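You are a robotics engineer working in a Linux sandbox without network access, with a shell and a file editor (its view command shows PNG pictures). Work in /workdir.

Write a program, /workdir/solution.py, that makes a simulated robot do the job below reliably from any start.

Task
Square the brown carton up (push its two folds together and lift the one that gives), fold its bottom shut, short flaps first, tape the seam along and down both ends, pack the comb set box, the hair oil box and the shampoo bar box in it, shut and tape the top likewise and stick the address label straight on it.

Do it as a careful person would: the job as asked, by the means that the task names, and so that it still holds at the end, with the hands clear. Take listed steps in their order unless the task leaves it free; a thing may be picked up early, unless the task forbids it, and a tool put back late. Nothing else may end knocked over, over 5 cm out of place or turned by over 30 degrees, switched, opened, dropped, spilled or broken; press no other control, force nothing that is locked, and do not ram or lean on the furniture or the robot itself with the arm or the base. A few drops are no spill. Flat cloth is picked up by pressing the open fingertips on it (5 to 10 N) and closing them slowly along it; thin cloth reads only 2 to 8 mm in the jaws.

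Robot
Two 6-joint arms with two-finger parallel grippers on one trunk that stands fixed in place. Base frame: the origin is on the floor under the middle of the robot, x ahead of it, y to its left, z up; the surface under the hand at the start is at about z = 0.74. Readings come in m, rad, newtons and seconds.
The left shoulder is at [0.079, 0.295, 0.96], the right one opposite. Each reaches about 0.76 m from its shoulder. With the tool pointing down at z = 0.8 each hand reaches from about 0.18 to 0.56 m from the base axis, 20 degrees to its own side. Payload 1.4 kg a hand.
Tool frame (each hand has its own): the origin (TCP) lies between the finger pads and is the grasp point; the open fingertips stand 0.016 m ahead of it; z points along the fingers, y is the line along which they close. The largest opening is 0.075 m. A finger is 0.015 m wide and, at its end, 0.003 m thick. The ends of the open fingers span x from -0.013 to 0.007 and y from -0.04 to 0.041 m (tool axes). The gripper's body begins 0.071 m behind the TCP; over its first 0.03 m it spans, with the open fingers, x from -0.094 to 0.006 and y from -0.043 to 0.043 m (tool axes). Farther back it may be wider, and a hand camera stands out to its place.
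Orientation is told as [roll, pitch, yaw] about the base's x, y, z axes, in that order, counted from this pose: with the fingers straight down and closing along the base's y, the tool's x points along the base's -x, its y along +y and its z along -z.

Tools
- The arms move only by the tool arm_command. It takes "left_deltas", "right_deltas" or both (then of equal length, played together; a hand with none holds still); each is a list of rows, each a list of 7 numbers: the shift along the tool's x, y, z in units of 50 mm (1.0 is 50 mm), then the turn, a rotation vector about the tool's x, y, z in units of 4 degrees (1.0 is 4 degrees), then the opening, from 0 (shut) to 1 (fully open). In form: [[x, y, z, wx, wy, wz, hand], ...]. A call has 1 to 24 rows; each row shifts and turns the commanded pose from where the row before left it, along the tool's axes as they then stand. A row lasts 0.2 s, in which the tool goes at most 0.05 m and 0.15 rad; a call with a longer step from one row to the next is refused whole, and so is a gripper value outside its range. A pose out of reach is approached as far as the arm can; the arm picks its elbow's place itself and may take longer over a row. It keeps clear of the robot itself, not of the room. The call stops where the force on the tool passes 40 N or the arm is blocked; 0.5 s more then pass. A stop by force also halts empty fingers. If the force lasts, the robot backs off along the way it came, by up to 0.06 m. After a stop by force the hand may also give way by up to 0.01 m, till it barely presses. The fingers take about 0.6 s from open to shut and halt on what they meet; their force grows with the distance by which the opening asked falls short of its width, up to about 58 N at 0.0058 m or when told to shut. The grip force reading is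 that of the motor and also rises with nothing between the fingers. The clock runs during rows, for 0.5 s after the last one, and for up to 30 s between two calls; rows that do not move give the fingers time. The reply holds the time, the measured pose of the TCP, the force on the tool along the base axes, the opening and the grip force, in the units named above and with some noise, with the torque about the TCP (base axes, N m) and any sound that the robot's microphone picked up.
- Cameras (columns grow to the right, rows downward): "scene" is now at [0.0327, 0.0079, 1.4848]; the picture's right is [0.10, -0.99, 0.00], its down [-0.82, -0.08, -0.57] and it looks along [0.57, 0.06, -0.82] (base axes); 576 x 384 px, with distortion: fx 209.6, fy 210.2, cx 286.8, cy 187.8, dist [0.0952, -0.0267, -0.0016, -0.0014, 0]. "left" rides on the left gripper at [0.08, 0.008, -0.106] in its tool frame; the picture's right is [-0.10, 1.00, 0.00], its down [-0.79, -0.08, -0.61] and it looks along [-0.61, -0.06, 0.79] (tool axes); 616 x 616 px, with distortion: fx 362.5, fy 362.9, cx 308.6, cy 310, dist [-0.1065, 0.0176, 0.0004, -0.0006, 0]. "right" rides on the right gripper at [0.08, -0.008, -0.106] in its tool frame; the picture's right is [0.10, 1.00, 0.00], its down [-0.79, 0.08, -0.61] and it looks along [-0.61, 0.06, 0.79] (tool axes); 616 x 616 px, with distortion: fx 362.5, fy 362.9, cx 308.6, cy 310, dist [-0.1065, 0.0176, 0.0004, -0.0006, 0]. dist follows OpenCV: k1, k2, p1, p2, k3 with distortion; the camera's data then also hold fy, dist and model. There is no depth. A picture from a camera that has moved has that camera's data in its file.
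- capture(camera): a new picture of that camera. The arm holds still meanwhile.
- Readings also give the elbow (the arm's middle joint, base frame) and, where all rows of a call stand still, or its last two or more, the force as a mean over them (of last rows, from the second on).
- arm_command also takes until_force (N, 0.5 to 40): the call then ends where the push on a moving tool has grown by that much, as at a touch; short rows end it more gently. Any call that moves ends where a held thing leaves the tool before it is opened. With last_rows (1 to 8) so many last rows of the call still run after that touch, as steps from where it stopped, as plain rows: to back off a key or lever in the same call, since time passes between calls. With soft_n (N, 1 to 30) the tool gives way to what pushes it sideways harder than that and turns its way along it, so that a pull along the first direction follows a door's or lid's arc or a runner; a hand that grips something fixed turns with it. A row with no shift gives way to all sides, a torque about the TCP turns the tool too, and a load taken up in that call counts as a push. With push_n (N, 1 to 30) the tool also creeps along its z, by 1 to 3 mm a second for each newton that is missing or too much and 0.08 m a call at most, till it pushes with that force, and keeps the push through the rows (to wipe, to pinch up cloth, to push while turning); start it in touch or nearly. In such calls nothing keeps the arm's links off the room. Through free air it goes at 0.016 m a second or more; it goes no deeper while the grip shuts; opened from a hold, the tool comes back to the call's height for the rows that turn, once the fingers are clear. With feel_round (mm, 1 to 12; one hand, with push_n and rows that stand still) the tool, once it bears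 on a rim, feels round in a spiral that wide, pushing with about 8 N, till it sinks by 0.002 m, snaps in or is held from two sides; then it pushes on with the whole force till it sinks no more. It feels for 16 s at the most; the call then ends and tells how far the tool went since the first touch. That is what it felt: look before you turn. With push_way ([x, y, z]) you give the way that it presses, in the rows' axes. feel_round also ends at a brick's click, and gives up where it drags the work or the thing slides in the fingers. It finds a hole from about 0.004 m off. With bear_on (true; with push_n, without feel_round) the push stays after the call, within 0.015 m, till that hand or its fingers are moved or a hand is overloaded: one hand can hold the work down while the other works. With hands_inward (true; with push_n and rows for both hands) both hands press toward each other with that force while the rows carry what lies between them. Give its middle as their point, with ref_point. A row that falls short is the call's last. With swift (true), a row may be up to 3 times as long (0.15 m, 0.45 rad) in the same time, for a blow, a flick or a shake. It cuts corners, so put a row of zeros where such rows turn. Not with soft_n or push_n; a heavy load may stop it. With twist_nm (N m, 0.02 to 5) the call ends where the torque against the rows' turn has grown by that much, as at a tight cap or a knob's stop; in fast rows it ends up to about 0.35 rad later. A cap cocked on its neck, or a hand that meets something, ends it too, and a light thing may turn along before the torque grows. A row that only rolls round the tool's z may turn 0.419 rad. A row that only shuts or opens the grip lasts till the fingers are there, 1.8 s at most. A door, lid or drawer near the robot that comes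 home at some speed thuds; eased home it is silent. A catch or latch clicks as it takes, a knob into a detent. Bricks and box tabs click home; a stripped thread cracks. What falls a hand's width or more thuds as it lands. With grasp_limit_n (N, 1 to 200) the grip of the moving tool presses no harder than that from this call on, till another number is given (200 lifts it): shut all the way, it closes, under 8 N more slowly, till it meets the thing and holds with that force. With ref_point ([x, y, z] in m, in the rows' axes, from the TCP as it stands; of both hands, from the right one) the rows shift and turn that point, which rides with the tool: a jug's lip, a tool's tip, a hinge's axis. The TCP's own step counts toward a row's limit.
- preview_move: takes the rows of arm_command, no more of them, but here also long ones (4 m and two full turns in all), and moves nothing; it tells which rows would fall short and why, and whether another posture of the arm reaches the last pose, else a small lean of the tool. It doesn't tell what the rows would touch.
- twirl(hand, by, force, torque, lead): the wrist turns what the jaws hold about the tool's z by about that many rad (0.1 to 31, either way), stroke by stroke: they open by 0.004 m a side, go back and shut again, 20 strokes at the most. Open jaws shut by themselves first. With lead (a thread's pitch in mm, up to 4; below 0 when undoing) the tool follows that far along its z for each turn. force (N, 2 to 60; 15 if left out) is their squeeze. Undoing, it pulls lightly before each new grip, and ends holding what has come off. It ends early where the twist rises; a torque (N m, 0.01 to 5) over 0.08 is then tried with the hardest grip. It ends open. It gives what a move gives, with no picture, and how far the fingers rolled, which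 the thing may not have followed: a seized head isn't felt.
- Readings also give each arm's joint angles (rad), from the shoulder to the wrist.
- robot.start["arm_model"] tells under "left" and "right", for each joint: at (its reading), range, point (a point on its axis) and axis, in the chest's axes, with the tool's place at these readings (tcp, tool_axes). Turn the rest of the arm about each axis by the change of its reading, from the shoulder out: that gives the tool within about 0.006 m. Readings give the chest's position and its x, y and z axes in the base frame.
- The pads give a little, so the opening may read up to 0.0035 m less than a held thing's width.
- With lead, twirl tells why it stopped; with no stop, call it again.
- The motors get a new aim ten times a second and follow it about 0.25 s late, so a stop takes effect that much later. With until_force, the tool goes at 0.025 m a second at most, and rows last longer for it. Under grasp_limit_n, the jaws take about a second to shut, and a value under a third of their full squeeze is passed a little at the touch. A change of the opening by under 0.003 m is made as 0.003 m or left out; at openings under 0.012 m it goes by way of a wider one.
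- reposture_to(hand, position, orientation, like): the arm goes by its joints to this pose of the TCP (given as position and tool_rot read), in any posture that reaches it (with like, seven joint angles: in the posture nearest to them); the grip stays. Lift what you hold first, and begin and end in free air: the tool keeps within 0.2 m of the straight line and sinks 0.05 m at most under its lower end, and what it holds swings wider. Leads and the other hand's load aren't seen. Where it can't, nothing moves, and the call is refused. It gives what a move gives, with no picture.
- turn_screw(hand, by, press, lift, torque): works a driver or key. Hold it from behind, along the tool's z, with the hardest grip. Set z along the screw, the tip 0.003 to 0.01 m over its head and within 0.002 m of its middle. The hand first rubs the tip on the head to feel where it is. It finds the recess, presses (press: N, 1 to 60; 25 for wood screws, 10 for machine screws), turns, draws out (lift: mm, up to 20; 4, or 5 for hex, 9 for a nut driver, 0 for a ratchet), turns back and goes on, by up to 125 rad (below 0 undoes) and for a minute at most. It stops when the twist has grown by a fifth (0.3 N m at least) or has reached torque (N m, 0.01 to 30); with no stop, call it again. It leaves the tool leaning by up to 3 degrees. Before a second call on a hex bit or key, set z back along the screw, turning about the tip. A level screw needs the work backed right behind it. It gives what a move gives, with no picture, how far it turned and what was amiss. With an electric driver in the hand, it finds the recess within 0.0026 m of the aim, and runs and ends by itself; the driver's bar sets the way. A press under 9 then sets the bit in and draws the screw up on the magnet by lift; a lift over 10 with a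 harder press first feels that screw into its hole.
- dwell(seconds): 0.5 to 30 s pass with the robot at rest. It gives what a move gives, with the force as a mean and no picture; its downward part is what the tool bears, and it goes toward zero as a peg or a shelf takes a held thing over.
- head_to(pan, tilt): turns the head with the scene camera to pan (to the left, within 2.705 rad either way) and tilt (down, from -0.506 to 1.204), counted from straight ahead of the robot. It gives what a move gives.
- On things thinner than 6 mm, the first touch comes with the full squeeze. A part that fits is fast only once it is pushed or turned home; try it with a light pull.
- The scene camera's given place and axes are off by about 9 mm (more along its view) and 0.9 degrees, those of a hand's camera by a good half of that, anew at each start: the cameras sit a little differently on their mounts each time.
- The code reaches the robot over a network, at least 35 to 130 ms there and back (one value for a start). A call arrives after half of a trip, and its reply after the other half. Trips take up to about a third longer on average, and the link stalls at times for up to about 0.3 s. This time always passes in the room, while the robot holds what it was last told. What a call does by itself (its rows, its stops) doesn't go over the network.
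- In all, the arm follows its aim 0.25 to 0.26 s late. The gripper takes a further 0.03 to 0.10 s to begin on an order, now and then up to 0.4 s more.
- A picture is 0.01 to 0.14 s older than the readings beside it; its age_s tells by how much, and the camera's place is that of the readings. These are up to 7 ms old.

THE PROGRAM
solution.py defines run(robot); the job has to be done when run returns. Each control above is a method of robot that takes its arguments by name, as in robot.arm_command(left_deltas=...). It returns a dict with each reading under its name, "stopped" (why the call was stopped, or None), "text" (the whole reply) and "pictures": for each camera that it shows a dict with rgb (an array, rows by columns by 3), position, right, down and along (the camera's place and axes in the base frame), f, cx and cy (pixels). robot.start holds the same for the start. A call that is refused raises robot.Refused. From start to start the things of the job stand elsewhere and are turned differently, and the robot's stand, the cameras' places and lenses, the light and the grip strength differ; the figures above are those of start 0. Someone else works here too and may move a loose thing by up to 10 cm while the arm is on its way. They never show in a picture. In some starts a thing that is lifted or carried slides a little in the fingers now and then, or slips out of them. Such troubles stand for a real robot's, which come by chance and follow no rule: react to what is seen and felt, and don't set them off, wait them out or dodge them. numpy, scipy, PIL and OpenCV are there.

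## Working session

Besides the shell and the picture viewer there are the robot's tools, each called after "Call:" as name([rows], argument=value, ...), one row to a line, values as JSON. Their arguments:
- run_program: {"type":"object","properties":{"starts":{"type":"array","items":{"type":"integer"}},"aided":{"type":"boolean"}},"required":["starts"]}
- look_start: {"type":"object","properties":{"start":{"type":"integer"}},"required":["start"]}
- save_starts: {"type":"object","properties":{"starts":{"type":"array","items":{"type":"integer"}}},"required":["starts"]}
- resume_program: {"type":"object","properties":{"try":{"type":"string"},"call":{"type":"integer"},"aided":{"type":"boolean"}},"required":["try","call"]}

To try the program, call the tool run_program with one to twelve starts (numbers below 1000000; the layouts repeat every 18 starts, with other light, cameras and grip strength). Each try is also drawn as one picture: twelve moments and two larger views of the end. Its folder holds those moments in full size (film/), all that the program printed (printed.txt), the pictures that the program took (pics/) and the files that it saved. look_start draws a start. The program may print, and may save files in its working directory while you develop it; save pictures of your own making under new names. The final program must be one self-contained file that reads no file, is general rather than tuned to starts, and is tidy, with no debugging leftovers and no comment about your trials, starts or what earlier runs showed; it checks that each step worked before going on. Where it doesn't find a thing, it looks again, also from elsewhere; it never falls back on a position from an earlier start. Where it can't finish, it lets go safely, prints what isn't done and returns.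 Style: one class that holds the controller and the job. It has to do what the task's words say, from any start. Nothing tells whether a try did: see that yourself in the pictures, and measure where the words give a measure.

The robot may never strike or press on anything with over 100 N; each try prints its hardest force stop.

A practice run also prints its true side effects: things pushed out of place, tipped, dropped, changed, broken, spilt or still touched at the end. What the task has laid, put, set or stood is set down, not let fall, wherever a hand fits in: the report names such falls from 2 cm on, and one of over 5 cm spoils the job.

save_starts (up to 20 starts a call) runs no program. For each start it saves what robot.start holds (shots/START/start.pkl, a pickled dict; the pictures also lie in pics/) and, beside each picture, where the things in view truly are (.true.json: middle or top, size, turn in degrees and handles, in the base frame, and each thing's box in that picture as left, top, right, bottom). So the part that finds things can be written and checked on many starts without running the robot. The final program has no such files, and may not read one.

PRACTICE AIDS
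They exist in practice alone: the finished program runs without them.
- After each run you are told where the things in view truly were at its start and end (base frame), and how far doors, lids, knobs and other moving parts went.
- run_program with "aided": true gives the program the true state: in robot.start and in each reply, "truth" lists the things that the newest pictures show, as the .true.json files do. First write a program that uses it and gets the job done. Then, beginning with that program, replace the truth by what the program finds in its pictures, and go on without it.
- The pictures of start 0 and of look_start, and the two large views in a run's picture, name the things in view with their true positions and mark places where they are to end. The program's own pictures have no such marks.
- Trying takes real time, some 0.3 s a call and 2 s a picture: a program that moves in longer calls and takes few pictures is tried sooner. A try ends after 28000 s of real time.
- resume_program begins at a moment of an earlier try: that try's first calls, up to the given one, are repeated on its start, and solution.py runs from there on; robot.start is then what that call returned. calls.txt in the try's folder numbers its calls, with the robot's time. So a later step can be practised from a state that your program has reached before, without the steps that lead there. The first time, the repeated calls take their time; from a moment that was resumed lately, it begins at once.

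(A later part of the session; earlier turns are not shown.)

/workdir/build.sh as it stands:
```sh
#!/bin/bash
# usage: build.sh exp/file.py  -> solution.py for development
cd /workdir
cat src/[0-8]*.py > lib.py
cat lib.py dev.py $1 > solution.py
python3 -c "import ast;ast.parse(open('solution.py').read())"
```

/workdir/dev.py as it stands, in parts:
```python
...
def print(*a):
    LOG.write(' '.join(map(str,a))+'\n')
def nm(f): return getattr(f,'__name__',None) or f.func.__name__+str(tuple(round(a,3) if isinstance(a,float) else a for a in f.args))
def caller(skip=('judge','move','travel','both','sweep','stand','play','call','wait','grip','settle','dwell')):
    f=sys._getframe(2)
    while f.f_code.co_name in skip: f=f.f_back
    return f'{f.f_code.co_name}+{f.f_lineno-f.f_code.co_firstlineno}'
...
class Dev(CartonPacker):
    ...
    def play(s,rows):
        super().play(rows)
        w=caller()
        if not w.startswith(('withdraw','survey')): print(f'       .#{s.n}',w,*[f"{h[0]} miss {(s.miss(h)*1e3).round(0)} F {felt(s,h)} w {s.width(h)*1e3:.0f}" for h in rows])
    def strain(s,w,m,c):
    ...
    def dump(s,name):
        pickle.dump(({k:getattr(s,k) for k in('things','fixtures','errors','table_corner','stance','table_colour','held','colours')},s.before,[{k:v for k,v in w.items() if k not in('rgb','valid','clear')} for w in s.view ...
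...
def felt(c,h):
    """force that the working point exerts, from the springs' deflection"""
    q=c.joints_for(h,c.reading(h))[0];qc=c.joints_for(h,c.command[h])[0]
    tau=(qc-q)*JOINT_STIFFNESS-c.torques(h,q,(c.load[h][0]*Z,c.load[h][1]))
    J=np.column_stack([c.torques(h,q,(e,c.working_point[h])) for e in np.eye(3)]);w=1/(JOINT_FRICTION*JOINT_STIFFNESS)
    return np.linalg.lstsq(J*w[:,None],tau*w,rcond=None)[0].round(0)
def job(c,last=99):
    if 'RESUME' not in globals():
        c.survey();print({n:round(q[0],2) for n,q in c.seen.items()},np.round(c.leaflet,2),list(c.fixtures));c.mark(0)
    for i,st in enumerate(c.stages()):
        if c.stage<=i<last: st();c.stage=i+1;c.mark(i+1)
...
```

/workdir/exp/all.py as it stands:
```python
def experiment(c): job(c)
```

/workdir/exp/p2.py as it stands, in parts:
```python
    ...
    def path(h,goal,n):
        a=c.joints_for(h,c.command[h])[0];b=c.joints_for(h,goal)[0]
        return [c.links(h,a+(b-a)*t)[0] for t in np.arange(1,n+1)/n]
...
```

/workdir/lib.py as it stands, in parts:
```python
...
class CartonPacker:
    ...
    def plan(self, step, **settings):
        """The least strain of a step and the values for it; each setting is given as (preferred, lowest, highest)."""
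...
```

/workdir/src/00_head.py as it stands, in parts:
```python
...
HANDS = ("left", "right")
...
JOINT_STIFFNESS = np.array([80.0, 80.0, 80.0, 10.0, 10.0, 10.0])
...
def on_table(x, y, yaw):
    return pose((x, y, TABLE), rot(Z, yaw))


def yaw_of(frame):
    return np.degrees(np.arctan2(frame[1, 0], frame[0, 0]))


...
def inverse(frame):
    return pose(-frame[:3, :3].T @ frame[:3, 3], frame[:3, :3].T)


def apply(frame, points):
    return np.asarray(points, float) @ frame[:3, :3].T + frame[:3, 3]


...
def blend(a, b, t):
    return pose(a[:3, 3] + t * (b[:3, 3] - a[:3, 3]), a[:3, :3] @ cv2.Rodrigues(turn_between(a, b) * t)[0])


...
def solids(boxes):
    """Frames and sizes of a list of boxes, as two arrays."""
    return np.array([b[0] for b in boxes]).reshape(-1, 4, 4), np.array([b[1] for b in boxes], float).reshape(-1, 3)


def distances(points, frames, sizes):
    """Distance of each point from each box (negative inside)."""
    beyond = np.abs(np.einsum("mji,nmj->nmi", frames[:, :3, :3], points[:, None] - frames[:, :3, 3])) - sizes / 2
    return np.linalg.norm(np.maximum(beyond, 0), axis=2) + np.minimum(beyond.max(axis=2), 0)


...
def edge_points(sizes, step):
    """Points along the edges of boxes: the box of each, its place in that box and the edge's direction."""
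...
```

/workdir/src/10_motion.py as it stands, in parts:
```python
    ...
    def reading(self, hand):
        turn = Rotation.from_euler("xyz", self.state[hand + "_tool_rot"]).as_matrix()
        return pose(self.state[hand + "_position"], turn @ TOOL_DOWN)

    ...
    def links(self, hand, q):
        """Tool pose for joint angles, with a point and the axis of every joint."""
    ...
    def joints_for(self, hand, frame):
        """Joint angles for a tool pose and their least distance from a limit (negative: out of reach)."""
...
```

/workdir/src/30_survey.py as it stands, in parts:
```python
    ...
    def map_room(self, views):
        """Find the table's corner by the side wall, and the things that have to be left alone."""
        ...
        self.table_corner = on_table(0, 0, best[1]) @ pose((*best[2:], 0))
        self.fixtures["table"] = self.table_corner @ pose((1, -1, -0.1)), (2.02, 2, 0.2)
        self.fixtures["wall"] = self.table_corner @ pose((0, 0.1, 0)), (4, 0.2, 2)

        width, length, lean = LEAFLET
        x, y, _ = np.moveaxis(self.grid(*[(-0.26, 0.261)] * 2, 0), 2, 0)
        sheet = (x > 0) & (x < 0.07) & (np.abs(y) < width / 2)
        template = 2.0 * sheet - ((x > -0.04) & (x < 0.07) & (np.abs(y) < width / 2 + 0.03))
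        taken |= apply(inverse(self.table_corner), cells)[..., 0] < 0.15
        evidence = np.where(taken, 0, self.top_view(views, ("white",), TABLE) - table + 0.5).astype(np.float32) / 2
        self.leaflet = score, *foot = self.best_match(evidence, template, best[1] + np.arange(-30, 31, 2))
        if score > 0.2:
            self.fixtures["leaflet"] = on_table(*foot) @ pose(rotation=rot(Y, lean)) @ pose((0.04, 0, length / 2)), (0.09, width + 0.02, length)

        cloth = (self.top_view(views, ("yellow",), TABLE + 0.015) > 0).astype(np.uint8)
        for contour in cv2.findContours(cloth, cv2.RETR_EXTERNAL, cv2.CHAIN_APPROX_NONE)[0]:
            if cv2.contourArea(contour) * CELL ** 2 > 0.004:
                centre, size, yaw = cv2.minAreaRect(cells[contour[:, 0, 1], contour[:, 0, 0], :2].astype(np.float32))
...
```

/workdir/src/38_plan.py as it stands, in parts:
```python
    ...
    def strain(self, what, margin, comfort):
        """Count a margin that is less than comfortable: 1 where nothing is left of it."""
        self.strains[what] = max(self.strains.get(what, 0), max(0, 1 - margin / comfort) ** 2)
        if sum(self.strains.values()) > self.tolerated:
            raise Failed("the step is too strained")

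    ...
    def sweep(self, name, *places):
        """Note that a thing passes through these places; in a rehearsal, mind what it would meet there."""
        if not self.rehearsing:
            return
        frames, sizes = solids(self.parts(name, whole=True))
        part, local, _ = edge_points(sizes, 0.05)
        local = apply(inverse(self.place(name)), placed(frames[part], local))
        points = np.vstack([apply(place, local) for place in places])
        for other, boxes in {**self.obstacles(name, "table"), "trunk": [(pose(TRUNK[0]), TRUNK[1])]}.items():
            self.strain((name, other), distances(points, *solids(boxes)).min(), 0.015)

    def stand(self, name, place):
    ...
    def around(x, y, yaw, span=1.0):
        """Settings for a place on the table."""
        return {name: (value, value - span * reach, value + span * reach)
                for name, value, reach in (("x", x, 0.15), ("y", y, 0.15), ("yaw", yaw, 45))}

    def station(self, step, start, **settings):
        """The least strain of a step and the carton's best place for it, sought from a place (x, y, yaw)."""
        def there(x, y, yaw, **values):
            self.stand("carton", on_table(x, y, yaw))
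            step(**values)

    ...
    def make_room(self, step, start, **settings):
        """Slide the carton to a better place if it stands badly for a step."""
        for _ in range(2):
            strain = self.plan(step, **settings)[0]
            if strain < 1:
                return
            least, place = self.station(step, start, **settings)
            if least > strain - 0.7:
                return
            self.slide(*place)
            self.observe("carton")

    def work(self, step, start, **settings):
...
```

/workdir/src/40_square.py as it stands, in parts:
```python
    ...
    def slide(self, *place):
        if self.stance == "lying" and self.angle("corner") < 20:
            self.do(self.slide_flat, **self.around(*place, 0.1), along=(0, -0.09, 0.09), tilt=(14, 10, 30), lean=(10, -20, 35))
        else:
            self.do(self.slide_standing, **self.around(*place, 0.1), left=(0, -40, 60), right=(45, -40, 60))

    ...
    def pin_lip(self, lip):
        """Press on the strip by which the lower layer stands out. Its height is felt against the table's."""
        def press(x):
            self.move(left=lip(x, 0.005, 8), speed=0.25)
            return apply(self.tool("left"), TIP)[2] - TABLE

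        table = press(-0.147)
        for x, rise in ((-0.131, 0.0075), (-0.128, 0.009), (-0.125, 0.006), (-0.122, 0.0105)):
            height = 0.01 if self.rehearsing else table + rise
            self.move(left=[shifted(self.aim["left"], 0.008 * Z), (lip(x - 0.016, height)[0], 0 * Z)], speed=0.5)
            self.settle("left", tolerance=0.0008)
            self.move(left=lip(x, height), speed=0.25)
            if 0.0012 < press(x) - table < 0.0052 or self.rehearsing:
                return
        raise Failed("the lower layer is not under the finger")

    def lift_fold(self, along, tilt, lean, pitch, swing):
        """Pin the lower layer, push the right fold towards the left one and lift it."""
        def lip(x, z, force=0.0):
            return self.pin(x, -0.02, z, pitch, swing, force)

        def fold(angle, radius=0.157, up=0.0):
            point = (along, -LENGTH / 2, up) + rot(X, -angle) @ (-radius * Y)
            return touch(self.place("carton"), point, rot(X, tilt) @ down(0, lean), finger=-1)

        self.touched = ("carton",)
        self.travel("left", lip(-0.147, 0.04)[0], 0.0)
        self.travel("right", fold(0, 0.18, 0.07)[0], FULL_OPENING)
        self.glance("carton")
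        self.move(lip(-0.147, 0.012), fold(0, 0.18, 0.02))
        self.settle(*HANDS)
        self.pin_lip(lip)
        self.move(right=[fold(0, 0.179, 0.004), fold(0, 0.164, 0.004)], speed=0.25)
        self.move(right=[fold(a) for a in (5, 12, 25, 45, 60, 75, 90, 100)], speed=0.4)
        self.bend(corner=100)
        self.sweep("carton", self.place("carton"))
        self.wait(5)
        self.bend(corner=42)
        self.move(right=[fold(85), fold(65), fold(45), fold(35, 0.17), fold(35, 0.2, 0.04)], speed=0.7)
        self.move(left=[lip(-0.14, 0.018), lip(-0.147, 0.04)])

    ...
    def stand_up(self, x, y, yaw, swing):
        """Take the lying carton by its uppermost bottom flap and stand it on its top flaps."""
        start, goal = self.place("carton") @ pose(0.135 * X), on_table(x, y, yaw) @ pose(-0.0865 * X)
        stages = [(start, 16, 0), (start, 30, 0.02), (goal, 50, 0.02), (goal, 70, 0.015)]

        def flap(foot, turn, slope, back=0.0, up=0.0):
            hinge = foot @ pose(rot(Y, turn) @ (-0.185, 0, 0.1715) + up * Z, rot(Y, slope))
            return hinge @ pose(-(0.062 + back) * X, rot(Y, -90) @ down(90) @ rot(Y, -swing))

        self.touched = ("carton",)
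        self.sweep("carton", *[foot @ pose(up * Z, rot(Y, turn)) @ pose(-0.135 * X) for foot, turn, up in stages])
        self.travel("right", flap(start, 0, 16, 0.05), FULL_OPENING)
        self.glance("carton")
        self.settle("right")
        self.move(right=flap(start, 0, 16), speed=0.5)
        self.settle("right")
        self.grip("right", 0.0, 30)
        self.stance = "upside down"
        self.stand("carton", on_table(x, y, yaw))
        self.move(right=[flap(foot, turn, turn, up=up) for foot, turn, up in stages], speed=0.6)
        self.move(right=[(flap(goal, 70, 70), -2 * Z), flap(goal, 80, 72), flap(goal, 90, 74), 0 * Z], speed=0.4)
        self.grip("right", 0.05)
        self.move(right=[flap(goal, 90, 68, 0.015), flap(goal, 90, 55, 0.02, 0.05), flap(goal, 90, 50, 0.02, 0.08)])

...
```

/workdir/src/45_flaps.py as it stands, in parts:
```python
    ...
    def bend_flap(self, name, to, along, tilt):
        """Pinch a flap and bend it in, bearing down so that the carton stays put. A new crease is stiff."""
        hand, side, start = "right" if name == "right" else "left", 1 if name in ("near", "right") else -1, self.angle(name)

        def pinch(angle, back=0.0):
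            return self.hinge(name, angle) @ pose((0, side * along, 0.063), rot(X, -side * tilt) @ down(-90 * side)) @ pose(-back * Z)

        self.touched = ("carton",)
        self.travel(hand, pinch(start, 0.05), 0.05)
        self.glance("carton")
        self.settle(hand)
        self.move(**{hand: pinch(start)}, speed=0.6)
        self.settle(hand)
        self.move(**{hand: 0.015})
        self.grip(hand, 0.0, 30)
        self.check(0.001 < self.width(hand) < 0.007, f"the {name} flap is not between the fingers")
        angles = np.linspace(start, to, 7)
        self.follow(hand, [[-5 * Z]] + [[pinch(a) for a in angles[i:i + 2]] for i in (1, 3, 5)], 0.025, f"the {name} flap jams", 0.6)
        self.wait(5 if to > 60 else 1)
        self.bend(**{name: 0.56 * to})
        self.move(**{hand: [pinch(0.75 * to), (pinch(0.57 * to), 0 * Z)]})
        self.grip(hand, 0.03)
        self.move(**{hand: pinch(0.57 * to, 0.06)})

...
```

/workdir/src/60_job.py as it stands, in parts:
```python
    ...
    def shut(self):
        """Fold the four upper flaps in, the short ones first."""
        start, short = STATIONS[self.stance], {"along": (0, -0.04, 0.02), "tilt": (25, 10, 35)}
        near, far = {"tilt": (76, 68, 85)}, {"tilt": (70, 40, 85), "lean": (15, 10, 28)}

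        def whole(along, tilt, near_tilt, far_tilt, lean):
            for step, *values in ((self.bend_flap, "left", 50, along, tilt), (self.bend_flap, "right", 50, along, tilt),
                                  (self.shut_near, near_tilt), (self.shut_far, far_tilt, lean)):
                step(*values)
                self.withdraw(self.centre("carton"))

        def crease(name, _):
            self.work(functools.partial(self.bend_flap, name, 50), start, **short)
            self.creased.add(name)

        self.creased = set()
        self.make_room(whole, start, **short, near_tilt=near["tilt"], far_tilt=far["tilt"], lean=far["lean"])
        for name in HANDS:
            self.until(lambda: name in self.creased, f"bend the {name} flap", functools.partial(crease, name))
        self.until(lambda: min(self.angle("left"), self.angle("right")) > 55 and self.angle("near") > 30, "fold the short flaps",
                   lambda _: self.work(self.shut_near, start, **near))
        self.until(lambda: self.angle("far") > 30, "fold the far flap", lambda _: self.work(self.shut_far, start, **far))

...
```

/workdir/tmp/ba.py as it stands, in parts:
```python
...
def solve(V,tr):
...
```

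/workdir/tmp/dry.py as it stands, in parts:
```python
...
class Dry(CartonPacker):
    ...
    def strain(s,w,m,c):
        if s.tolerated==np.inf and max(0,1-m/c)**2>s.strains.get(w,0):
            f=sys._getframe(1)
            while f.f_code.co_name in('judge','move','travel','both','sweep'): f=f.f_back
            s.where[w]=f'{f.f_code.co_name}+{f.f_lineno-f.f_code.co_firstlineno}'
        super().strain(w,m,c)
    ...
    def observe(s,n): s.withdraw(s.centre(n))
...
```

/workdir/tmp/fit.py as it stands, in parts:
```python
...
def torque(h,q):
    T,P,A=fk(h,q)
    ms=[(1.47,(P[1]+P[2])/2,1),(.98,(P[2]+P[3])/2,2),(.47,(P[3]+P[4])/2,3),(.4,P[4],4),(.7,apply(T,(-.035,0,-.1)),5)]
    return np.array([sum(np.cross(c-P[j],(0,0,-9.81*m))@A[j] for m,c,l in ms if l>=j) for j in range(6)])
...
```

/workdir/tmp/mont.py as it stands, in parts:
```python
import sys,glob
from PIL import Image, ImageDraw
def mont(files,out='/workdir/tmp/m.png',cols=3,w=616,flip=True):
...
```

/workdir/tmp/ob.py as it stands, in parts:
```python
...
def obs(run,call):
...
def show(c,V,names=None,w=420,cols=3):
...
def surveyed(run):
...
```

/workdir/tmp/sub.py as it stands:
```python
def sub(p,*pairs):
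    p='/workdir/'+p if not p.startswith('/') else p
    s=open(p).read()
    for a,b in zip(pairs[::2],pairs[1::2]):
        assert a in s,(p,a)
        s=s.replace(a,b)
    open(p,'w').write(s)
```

```bash
cd /workdir && python3 - <<'E'
import sys;sys.path.insert(0,'tmp')
from sub import sub
sub('src/45_flaps.py','''hand, side, start = "right" if name == "right" else "left",''','''hand, side, start = "right" if name in HANDS else "left",''')
sub('src/60_job.py','{"along": (0, -0.04, 0.02), "tilt": (25, 10, 35)}','{"along": (0.01, 0, 0.02), "tilt": (28, 18, 34)}','"left", 50,','"left", 46,','"right", 50,','"right", 46,','name, 50)','name, 46)')
sub('src/30_survey.py','''        taken |= apply(inverse(self.table_corner), cells)[..., 0] < 0.15
''','''        taken |= np.any(apply(inverse(self.table_corner), cells)[..., :2] * (1, -1) < (0.15, 0), axis=2)
''')
sub('src/38_plan.py','''            self.strain((name, other), distances(points, *solids(boxes)).min(), 0.015)
''','''            gap = distances(points, *solids(boxes)).min()
            self.strain((name, other), min(gap, 6 * gap), 0.015)
''')
E
./build.sh exp/all.py; cat > tmp/t1.py <<'E'
from ob import *
for r in('069_start3','069_start14'):
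    c,V=surveyed(r);print(c.fixtures['leaflet'][0][:3,3]);c.fixtures={'feeder':c.fixtures['feeder']};c.map_room(V);print('   ',c.table_corner[:2,3],yaw_of(c.table_corner),np.round(c.leaflet,2),list(c.fixtures))
    pickle.dump({k:getattr(c,k) for k in('things','fixtures','errors','table_corner')},open(f'lay_{r[9:]}.pkl','wb'))
E
cd tmp && OMP_NUM_THREADS=1 python3 t1.py; cd ..; export OMP_NUM_THREADS=1; (python3 -u tmp/dry.py 0,3,14 3 .3 > tmp/d1.txt 2>&1 &  python3 -u tmp/dry.py 10,13,16 3 .3 > tmp/d2.txt 2>&1; wait); cat tmp/d1.txt tmp/d2.txt | cut -c1-230
```

```text
[ 0.204  -0.6449  0.8632]
    [0.264 0.428] 0.0 [ 0.32  0.71 -0.13  0.  ] ['feeder', 'table', 'wall', 'leaflet', 'cloth 4']
[ 0.7801 -0.134   0.8632]
    [0.264 0.432] 0.0 [ 0.39  0.7  -0.13  0.  ] ['feeder', 'table', 'wall', 'leaflet', 'cloth 4']
LAYOUT 0 [ 0.482 -0.039  1.051] gun [ 0.476 -0.408  1.299]
     station whole 0.43 [ 0.495 -0.047 -6.773] carton-gun=0.3@stand+3 23s
   slide [ 0.493 -0.043 -4.131]
     station whole 0.43 [ 0.495 -0.047 -6.773] carton-gun=0.3@stand+3 20s
   overfold(133,) 0.71 {'along': -0.01, 'tilt': 55.0, 'lean': 20.0, 'pitch': 48.0, 'swing': 10.0} carton-feeder=0.4@overfold+19 carton-label=0.3@overfold+19 1s
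   83s
LAYOUT 3 [  0.499  -0.045 -14.075] gun [ 0.489 -0.448  9.156]
   8s
LAYOUT 14 [  0.485  -0.066 -20.726] gun [ 0.45  -0.461  8.901]
   15s
LAYOUT 10 [ 0.333 -0.    -5.083] gun [ 0.378 -0.396 26.775]
     station whole 9.63 [ 0.426  0.004 -9.82 ] carton-leaflet=3.9@stand_up+10 left-body=3.7@pin_lip+9 carton-shampoo bar box=0.8@overfold+19 carton-feeder=0.6@overfold+19 carton-label=0.5@overfold+19 23s
   slide_flat 1.82 {'x': 0.415, 'y': 0.005, 'yaw': -11.0, 'along': 0.021, 'tilt': 10.0, 'lean': 20.0} left-shampoo bar box=1.5@slide_flat+16 carton-shampoo bar box=0.2@slide_flat+10 6s
     station whole 9.63 [ 0.426  0.004 -9.82 ] carton-leaflet=3.9@stand_up+10 left-body=3.7@pin_lip+9 carton-shampoo bar box=0.8@overfold+19 carton-feeder=0.6@overfold+19 carton-label=0.5@overfold+19 22s
   slide [ 0.425 -0.    -9.879]
   lift_fold 4.25 {'along': -0.051, 'tilt': 23.0, 'lean': 17.0, 'pitch': 61.0, 'swing': 35.0} left-body=4.1@pin_lip+9 2s
   overfold(133,) 1.66 {'along': -0.01, 'tilt': 55.0, 'lean': 20.0, 'pitch': 61.0, 'swing': 18.0} carton-shampoo bar box=0.9@overfold+19 carton-feeder=0.5@overfold+19 left-body=0.2@overfold+16 3s
   stand_up 6.55 {'x': 0.42, 'y': -0.06, 'yaw': 12.0, 'swing': 30.0} carton-leaflet=6.6@stand_up+10 0s
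   90s
LAYOUT 13 [ 0.301 -0.061 -1.314] gun [ 0.325 -0.432 -1.416]
     station whole 8.68 [  0.424  -0.03  -13.146] left-body=5.3@press+1 carton-leaflet=1.7@stand_up+10 carton-label=0.7@overfold+19 carton-feeder=0.6@overfold+19 left-hair oil box=0.3@press+1 21s
   slide_flat 2.69 {'x': 0.428, 'y': -0.045, 'yaw': -17.0, 'along': 0.024, 'tilt': 10.0, 'lean': 12.0} right-gun=2.2@slide_flat+16 left-feeder=0.2@slide_flat+19 carton-leaflet=0.2@stand+3 4s
     station whole 8.68 [  0.424  -0.03  -13.146] left-body=5.3@press+1 carton-leaflet=1.7@stand_up+10 carton-label=0.7@overfold+19 carton-feeder=0.6@overfold+19 left-hair oil box=0.3@press+1 20s
   slide [  0.423  -0.03  -12.591]
   lift_fold 6.14 {'along': -0.036, 'tilt': 22.0, 'lean': 17.0, 'pitch': 61.0, 'swing': 31.0} left-body=6.0@press+1 2s
   overfold(133,) 1.24 {'along': -0.011, 'tilt': 55.0, 'lean': 19.0, 'pitch': 60.0, 'swing': 26.0} carton-label=0.6@overfold+19 carton-feeder=0.5@overfold+19 left-body=0.2@overfold+16 2s
   stand_up 0.90 {'x': 0.42, 'y': -0.06, 'yaw': 12.0, 'swing': 30.0} carton-leaflet=0.9@stand_up+10 0s
   83s
LAYOUT 16 [ 0.433 -0.042  8.076] gun [  0.449  -0.447 -10.596]
   slide [ 0.482 -0.085 -9.611]
   28s
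```

```bash
cd /workdir && python3 - <<'E'
import sys;sys.path.insert(0,'tmp')
from sub import sub
sub('src/40_square.py','''(start, 30, 0.02), (goal, 50, 0.02)''','''(blend(start, goal, 0.2), 25, 0.02), (goal, 50, 0.02)''','press(-0.147)','press(-0.144)','lip(x - 0.016, height)','lip(x - 0.013, height)','lip(-0.147, 0.012)','lip(-0.144, 0.012)')
E
./build.sh exp/all.py; export OMP_NUM_THREADS=1; (python3 -u tmp/dry.py 10,15,1 2 .3 > tmp/d1.txt 2>&1 &  python3 -u tmp/dry.py 13,8,11 2 .3 > tmp/d2.txt 2>&1; wait); cat tmp/d1.txt tmp/d2.txt | cut -c1-230 | uniq; cat > tmp/t1.py <<'E'
from ob import *
ims=[]
for r in('069_start3','069_start14'):
    c,V=surveyed(r);c.fixtures={'feeder':c.fixtures['feeder']};c.map_room(V);ims.append(plan(c,V,1.3)[:260])
cv2.imwrite('/workdir/tmp/m.png',np.hstack(ims)[...,::-1])
E
cd tmp; python3 t1.py
```

```text
LAYOUT 10 [ 0.333 -0.    -5.083] gun [ 0.378 -0.396 26.775]
     station whole 2.22 [ 0.452 -0.003 -5.767] carton-leaflet=0.9@stand_up+10 carton-feeder=0.6@overfold+19 carton-label=0.3@overfold+19 left-body=0.2@press+1 6s
   slide_flat 2.82 {'x': 0.441, 'y': 0.009, 'yaw': -3.0, 'along': 0.022, 'tilt': 10.0, 'lean': 20.0} left-shampoo bar box=1.5@slide_flat+16 left-feeder=0.8@slide_flat+19 right-gun=0.4@slide_flat+19 5s
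     station whole 2.22 [ 0.452 -0.003 -5.767] carton-leaflet=0.9@stand_up+10 carton-feeder=0.6@overfold+19 carton-label=0.3@overfold+19 left-body=0.2@press+1 6s
   slide_flat 2.16 {'x': 0.443, 'y': -0.001, 'yaw': -4.0, 'along': 0.09, 'tilt': 10.0, 'lean': 35.0} left-feeder=2.1@slide_flat+16 2s
   lift_fold 1.49 {'along': -0.082, 'tilt': 22.0, 'lean': 29.0, 'pitch': 61.0, 'swing': 25.0} left-body=1.2@press+1 3s
   overfold(133,) 1.40 {'along': -0.011, 'tilt': 55.0, 'lean': 20.0, 'pitch': 58.0, 'swing': 9.0} carton-feeder=0.5@overfold+19 carton-label=0.4@overfold+19 carton-shampoo bar box=0.4@overfold+19 2s
   44s
LAYOUT 15 [ 0.347  0.016 10.   ] gun [ 0.382 -0.348 -3.   ]
     station whole 1.22 [0.482 0.008 0.94 ] carton-feeder=0.6@overfold+19 carton-label=0.3@overfold+19 carton-gun=0.2@stand+3 15s
   slide_flat 0.36 {'x': 0.478, 'y': 0.013, 'yaw': -0.371, 'along': 0.087, 'tilt': 10.0, 'lean': 17.0} left-feeder=0.2@slide_flat+18 4s
     station whole 1.22 [0.482 0.008 0.94 ] carton-feeder=0.6@overfold+19 carton-label=0.3@overfold+19 carton-gun=0.2@stand+3 15s
   overfold(133,) 0.87 {'along': -0.01, 'tilt': 55.0, 'lean': 20.0, 'pitch': 48.0, 'swing': 10.0} carton-feeder=0.5@overfold+19 carton-label=0.4@overfold+19 1s
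   50s
LAYOUT 1 [0.38  0.006 3.   ] gun [ 0.443 -0.355  2.   ]
     station whole 2.75 [ 0.513 -0.143 -8.31 ] carton-gun=2.3@stand+3 carton-leaflet=0.3@stand_up+10 right-gun=0.2@lift_fold+16 6s
   slide_flat 43.28 {'x': 0.506, 'y': -0.128, 'yaw': -9.0, 'along': -0.073, 'tilt': 12.0, 'lean': 5.0} carton-gun=40.6@slide_flat+10 right-gun=2.6@slide_flat+18 4s
   28s
LAYOUT 13 [ 0.301 -0.061 -1.314] gun [ 0.325 -0.432 -1.416]
     station whole 2.90 [ 0.459 -0.024 -7.289] carton-leaflet=1.2@stand_up+10 carton-feeder=0.9@overfold+19 carton-label=0.7@overfold+19 8s
   slide_flat 4.80 {'x': 0.446, 'y': -0.039, 'yaw': -12.0, 'along': 0.04, 'tilt': 10.0, 'lean': 9.0} right-gun=3.9@slide_flat+14 left-feeder=0.6@slide_flat+18 carton-leaflet=0.3@slide_flat+10 4s
     station whole 2.90 [ 0.459 -0.024 -7.289] carton-leaflet=1.2@stand_up+10 carton-feeder=0.9@overfold+19 carton-label=0.7@overfold+19 7s
   lift_fold 0.59 {'along': -0.042, 'tilt': 19.0, 'lean': 34.0, 'pitch': 61.0, 'swing': 31.0} left-body=0.3@press+1 carton-leaflet=0.3@lift_fold+19 3s
   overfold(133,) 1.36 {'along': -0.01, 'tilt': 54.0, 'lean': 22.0, 'pitch': 55.0, 'swing': 20.0} carton-label=0.6@overfold+19 carton-feeder=0.5@overfold+19 carton-leaflet=0.3@overfold+19 2s
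   stand_up 0.32 {'x': 0.42, 'y': -0.06, 'yaw': 12.0, 'swing': 30.0} carton-leaflet=0.3@stand_up+10 0s
   39s
LAYOUT 8 [0.366 0.101 4.   ] gun [  0.388  -0.332 -16.   ]
   slide_flat 0.64 {'x': 0.49, 'y': 0.028, 'yaw': -2.0, 'along': 0.03, 'tilt': 10.0, 'lean': 21.0} left-shampoo bar box=0.6@slide_flat+16 4s
   20s
LAYOUT 11 [  0.366  -0.064 -10.   ] gun [ 0.378 -0.432  7.   ]
   slide_flat 0.46 {'x': 0.492, 'y': -0.051, 'yaw': -18.0, 'along': 0.006, 'tilt': 10.0, 'lean': 18.0} right-gun=0.2@slide_flat+18 carton-gun=0.2@slide_flat+10 5s
   overfold(133,) 0.50 {'along': -0.01, 'tilt': 55.0, 'lean': 20.0, 'pitch': 48.0, 'swing': 10.0} carton-feeder=0.5@overfold+19 1s
   27s
```

View /workdir/tmp/m.png

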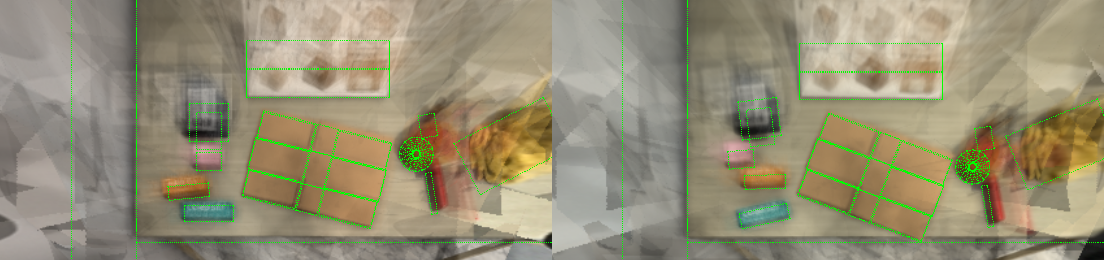

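```bash
cd /workdir && python3 - <<'E'
import sys;sys.path.insert(0,'tmp')
from sub import sub
sub('src/38_plan.py','edge_points(sizes, 0.05)','edge_points(sizes, 0.03)',
'''        def there(x, y, yaw, **values):
''','''        def there(x, y, yaw, **values):
            self.sweep("carton", *[blend(self.place("carton"), on_table(x, y, yaw), t) for t in (0.5, 0.75)])
''',
'''        for _ in range(2):
            strain = self.plan(step, **settings)[0]
            if strain < 1:
                return
            least, place = self.station(step, start, **settings)
            if least > strain - 0.7:
                return
            self.slide(*place)
            self.observe("carton")
''','''        strain = self.plan(step, **settings)[0]
        least, place = self.station(step, start, **settings) if strain > 1 else (strain, None)
        for _ in range(3):
            if strain < max(1, least + 0.7) or np.all(np.abs(self.things["carton"][[0, 1, 5]] - place) < (0.006, 0.008, 3)):
                return
            self.slide(*place)
            self.observe("carton")
            strain = self.plan(step, **settings)[0]
''')
sub('src/40_square.py','**self.around(*place, 0.1), along','**self.around(*place, 0.04), along','**self.around(*place, 0.1), left','**self.around(*place, 0.04), left')
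sub('dev.py','''F {felt(s,h)} w''','''F {felt(s,h)}{torque(s,h) if 'follow' in w or 'bend' in w else ''} w''',
'''def job(''','''def torque(c,h):
    q=c.joints_for(h,c.reading(h))[0];qc=c.joints_for(h,c.command[h])[0];f,P,A=c.links(h,q)
    return ' T '+str(np.linalg.solve(np.hstack([np.cross(A,f[:3,3]-P),A]),(qc-q)*JOINT_STIFFNESS)[3:].round(2))
def job(''',"'settle','dwell')","'settle','dwell','follow')")
sub('tmp/dry.py',"'both','sweep')","'both','sweep','follow','stand')")
E
./build.sh exp/all.py; export OMP_NUM_THREADS=1; (python3 -u tmp/dry.py 1,13 3 .5 > tmp/d1.txt 2>&1 &  timeout 300 python3 tmp/fake2.py > tmp/d2.txt 2>&1; wait); cat tmp/d1.txt | cut -c1-230 | uniq; tail -5 tmp/d2.txt; tail -3 log.txt; cat tmp/fake2.py | cut -c1-160 | head -30
```

```text
LAYOUT 1 [0.38  0.006 3.   ] gun [ 0.443 -0.355  2.   ]
     station whole 15.21 [  0.477   0.    -27.175] carton-gun=9.7@there+1 carton-feeder=2.9@overfold+19 carton-label=1.2@overfold+19 carton-hair oil box=1.1@there+1 carton-shampoo bar box=0.2@overfold+19 10s
   slide_flat 10.82 {'x': 0.479, 'y': 0.001, 'yaw': -27.0, 'along': -0.05, 'tilt': 10.0, 'lean': 10.0} carton-gun=8.8@slide_flat+10 carton-hair oil box=1.2@slide_flat+10 left-feeder=0.5@slide_flat+19 left-hair oil box=0.3@slide_fl
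   lift_fold 0.91 {'along': -0.018, 'tilt': 25.0, 'lean': 28.0, 'pitch': 48.0, 'swing': 12.0} carton-hair oil box=0.9@lift_fold+19 4s
   overfold(133,) 3.79 {'along': -0.01, 'tilt': 55.0, 'lean': 20.0, 'pitch': 48.0, 'swing': 10.0} carton-feeder=1.5@overfold+19 carton-label=1.0@overfold+19 carton-hair oil box=0.9@overfold+19 carton-shampoo bar box=0.4@overfold+1
   33s
LAYOUT 13 [ 0.301 -0.061 -1.314] gun [ 0.325 -0.432 -1.416]
     station whole 1.71 [ 0.455 -0.075 -0.465] carton-leaflet=0.7@stand_up+10 left-body=0.6@press+1 9s
   slide_flat 4.74 {'x': 0.45, 'y': -0.073, 'yaw': -0.176, 'along': 0.012, 'tilt': 10.0, 'lean': 6.0} right-gun=4.4@slide_flat+18 carton-leaflet=0.2@slide_flat+10 4s
   lift_fold 1.30 {'along': 0.017, 'tilt': 24.0, 'lean': 24.0, 'pitch': 61.0, 'swing': 6.0} left-body=1.1@press+1 carton-leaflet=0.2@lift_fold+19 3s
   slow way left overfold+12 {'body': array([0.073, 0.019, 0.019]), 'carton': array([ 0.346, -0.004,  0.018])} 0.07 1.05 4s
   47s
# smoke test of solution.py's dev wrapper + perception calls on a kinematic dummy
import sys;sys.argv=['x','16']
src=open('/workdir/tmp/fake.py').read().replace("g['Dev'].verbose=False; g['Dev'].strict=False","""
def take_in(s,v):
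    s.balance(v);s.__dict__.update(pickle.load(open('/workdir/tmp/lay_16.pkl','rb')));s.seen={};s.leaflet=0
g['CartonPacker'].take_in=take_in
old=g['CartonPacker'].locate
def locate(s,n,v):
    b=s.things[n];old(s,n,v);s.things[n]=b;return .9
g['CartonPacker'].locate=locate
oc=g['CartonPacker'].check
g['CartonPacker'].check=lambda s,c,m:oc(s,c or 'fingers' in m,m)
""").replace("s.st['text']='time_s'","s.st['text']='time_s';s.st['stopped']=None")
exec(src)tail: cannot open 'log.txt' for reading: No such file or directory
```

```bash
cd /workdir && f=$(ls -t $(find /tmp /workdir/tmp -name log.txt -mmin -15 2>/dev/null) | head -1); echo $f; grep -v "^       \." $f | grep -v "SEE\|glance" | tail -12 | cut -c1-200
```

```text
/tmp/fake/log.txt
=== MARK 2 at call 141 t=0 cpu=33
 DO #141 bend_flap('left', 46) 0.00 along=0.01 tilt=28 
Trouble in trying to bend the left flap: the left flap jams.
 DO #162 bend_flap('left', 46) 0.00 along=0.01 tilt=28 
Trouble in trying to bend the left flap: the left flap jams.
 DO #183 bend_flap('left', 46) 0.00 along=0.01 tilt=28 
Trouble in trying to bend the left flap: the left flap jams.
 DO #204 bend_flap('left', 46) 0.00 along=0.01 tilt=28 
Trouble in trying to bend the left flap: the left flap jams.
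 DO #225 bend_flap('left', 46) 0.00 along=0.01 tilt=28 
Trouble in trying to bend the left flap: the left flap jams.
FAILED could not bend the left flap
```

```bash
cd /workdir && sed -i "s/c or 'fingers' in m,m/c or 'fingers' in m or 'jams' in m,m/" tmp/fake2.py
```

```text
(no output)
```

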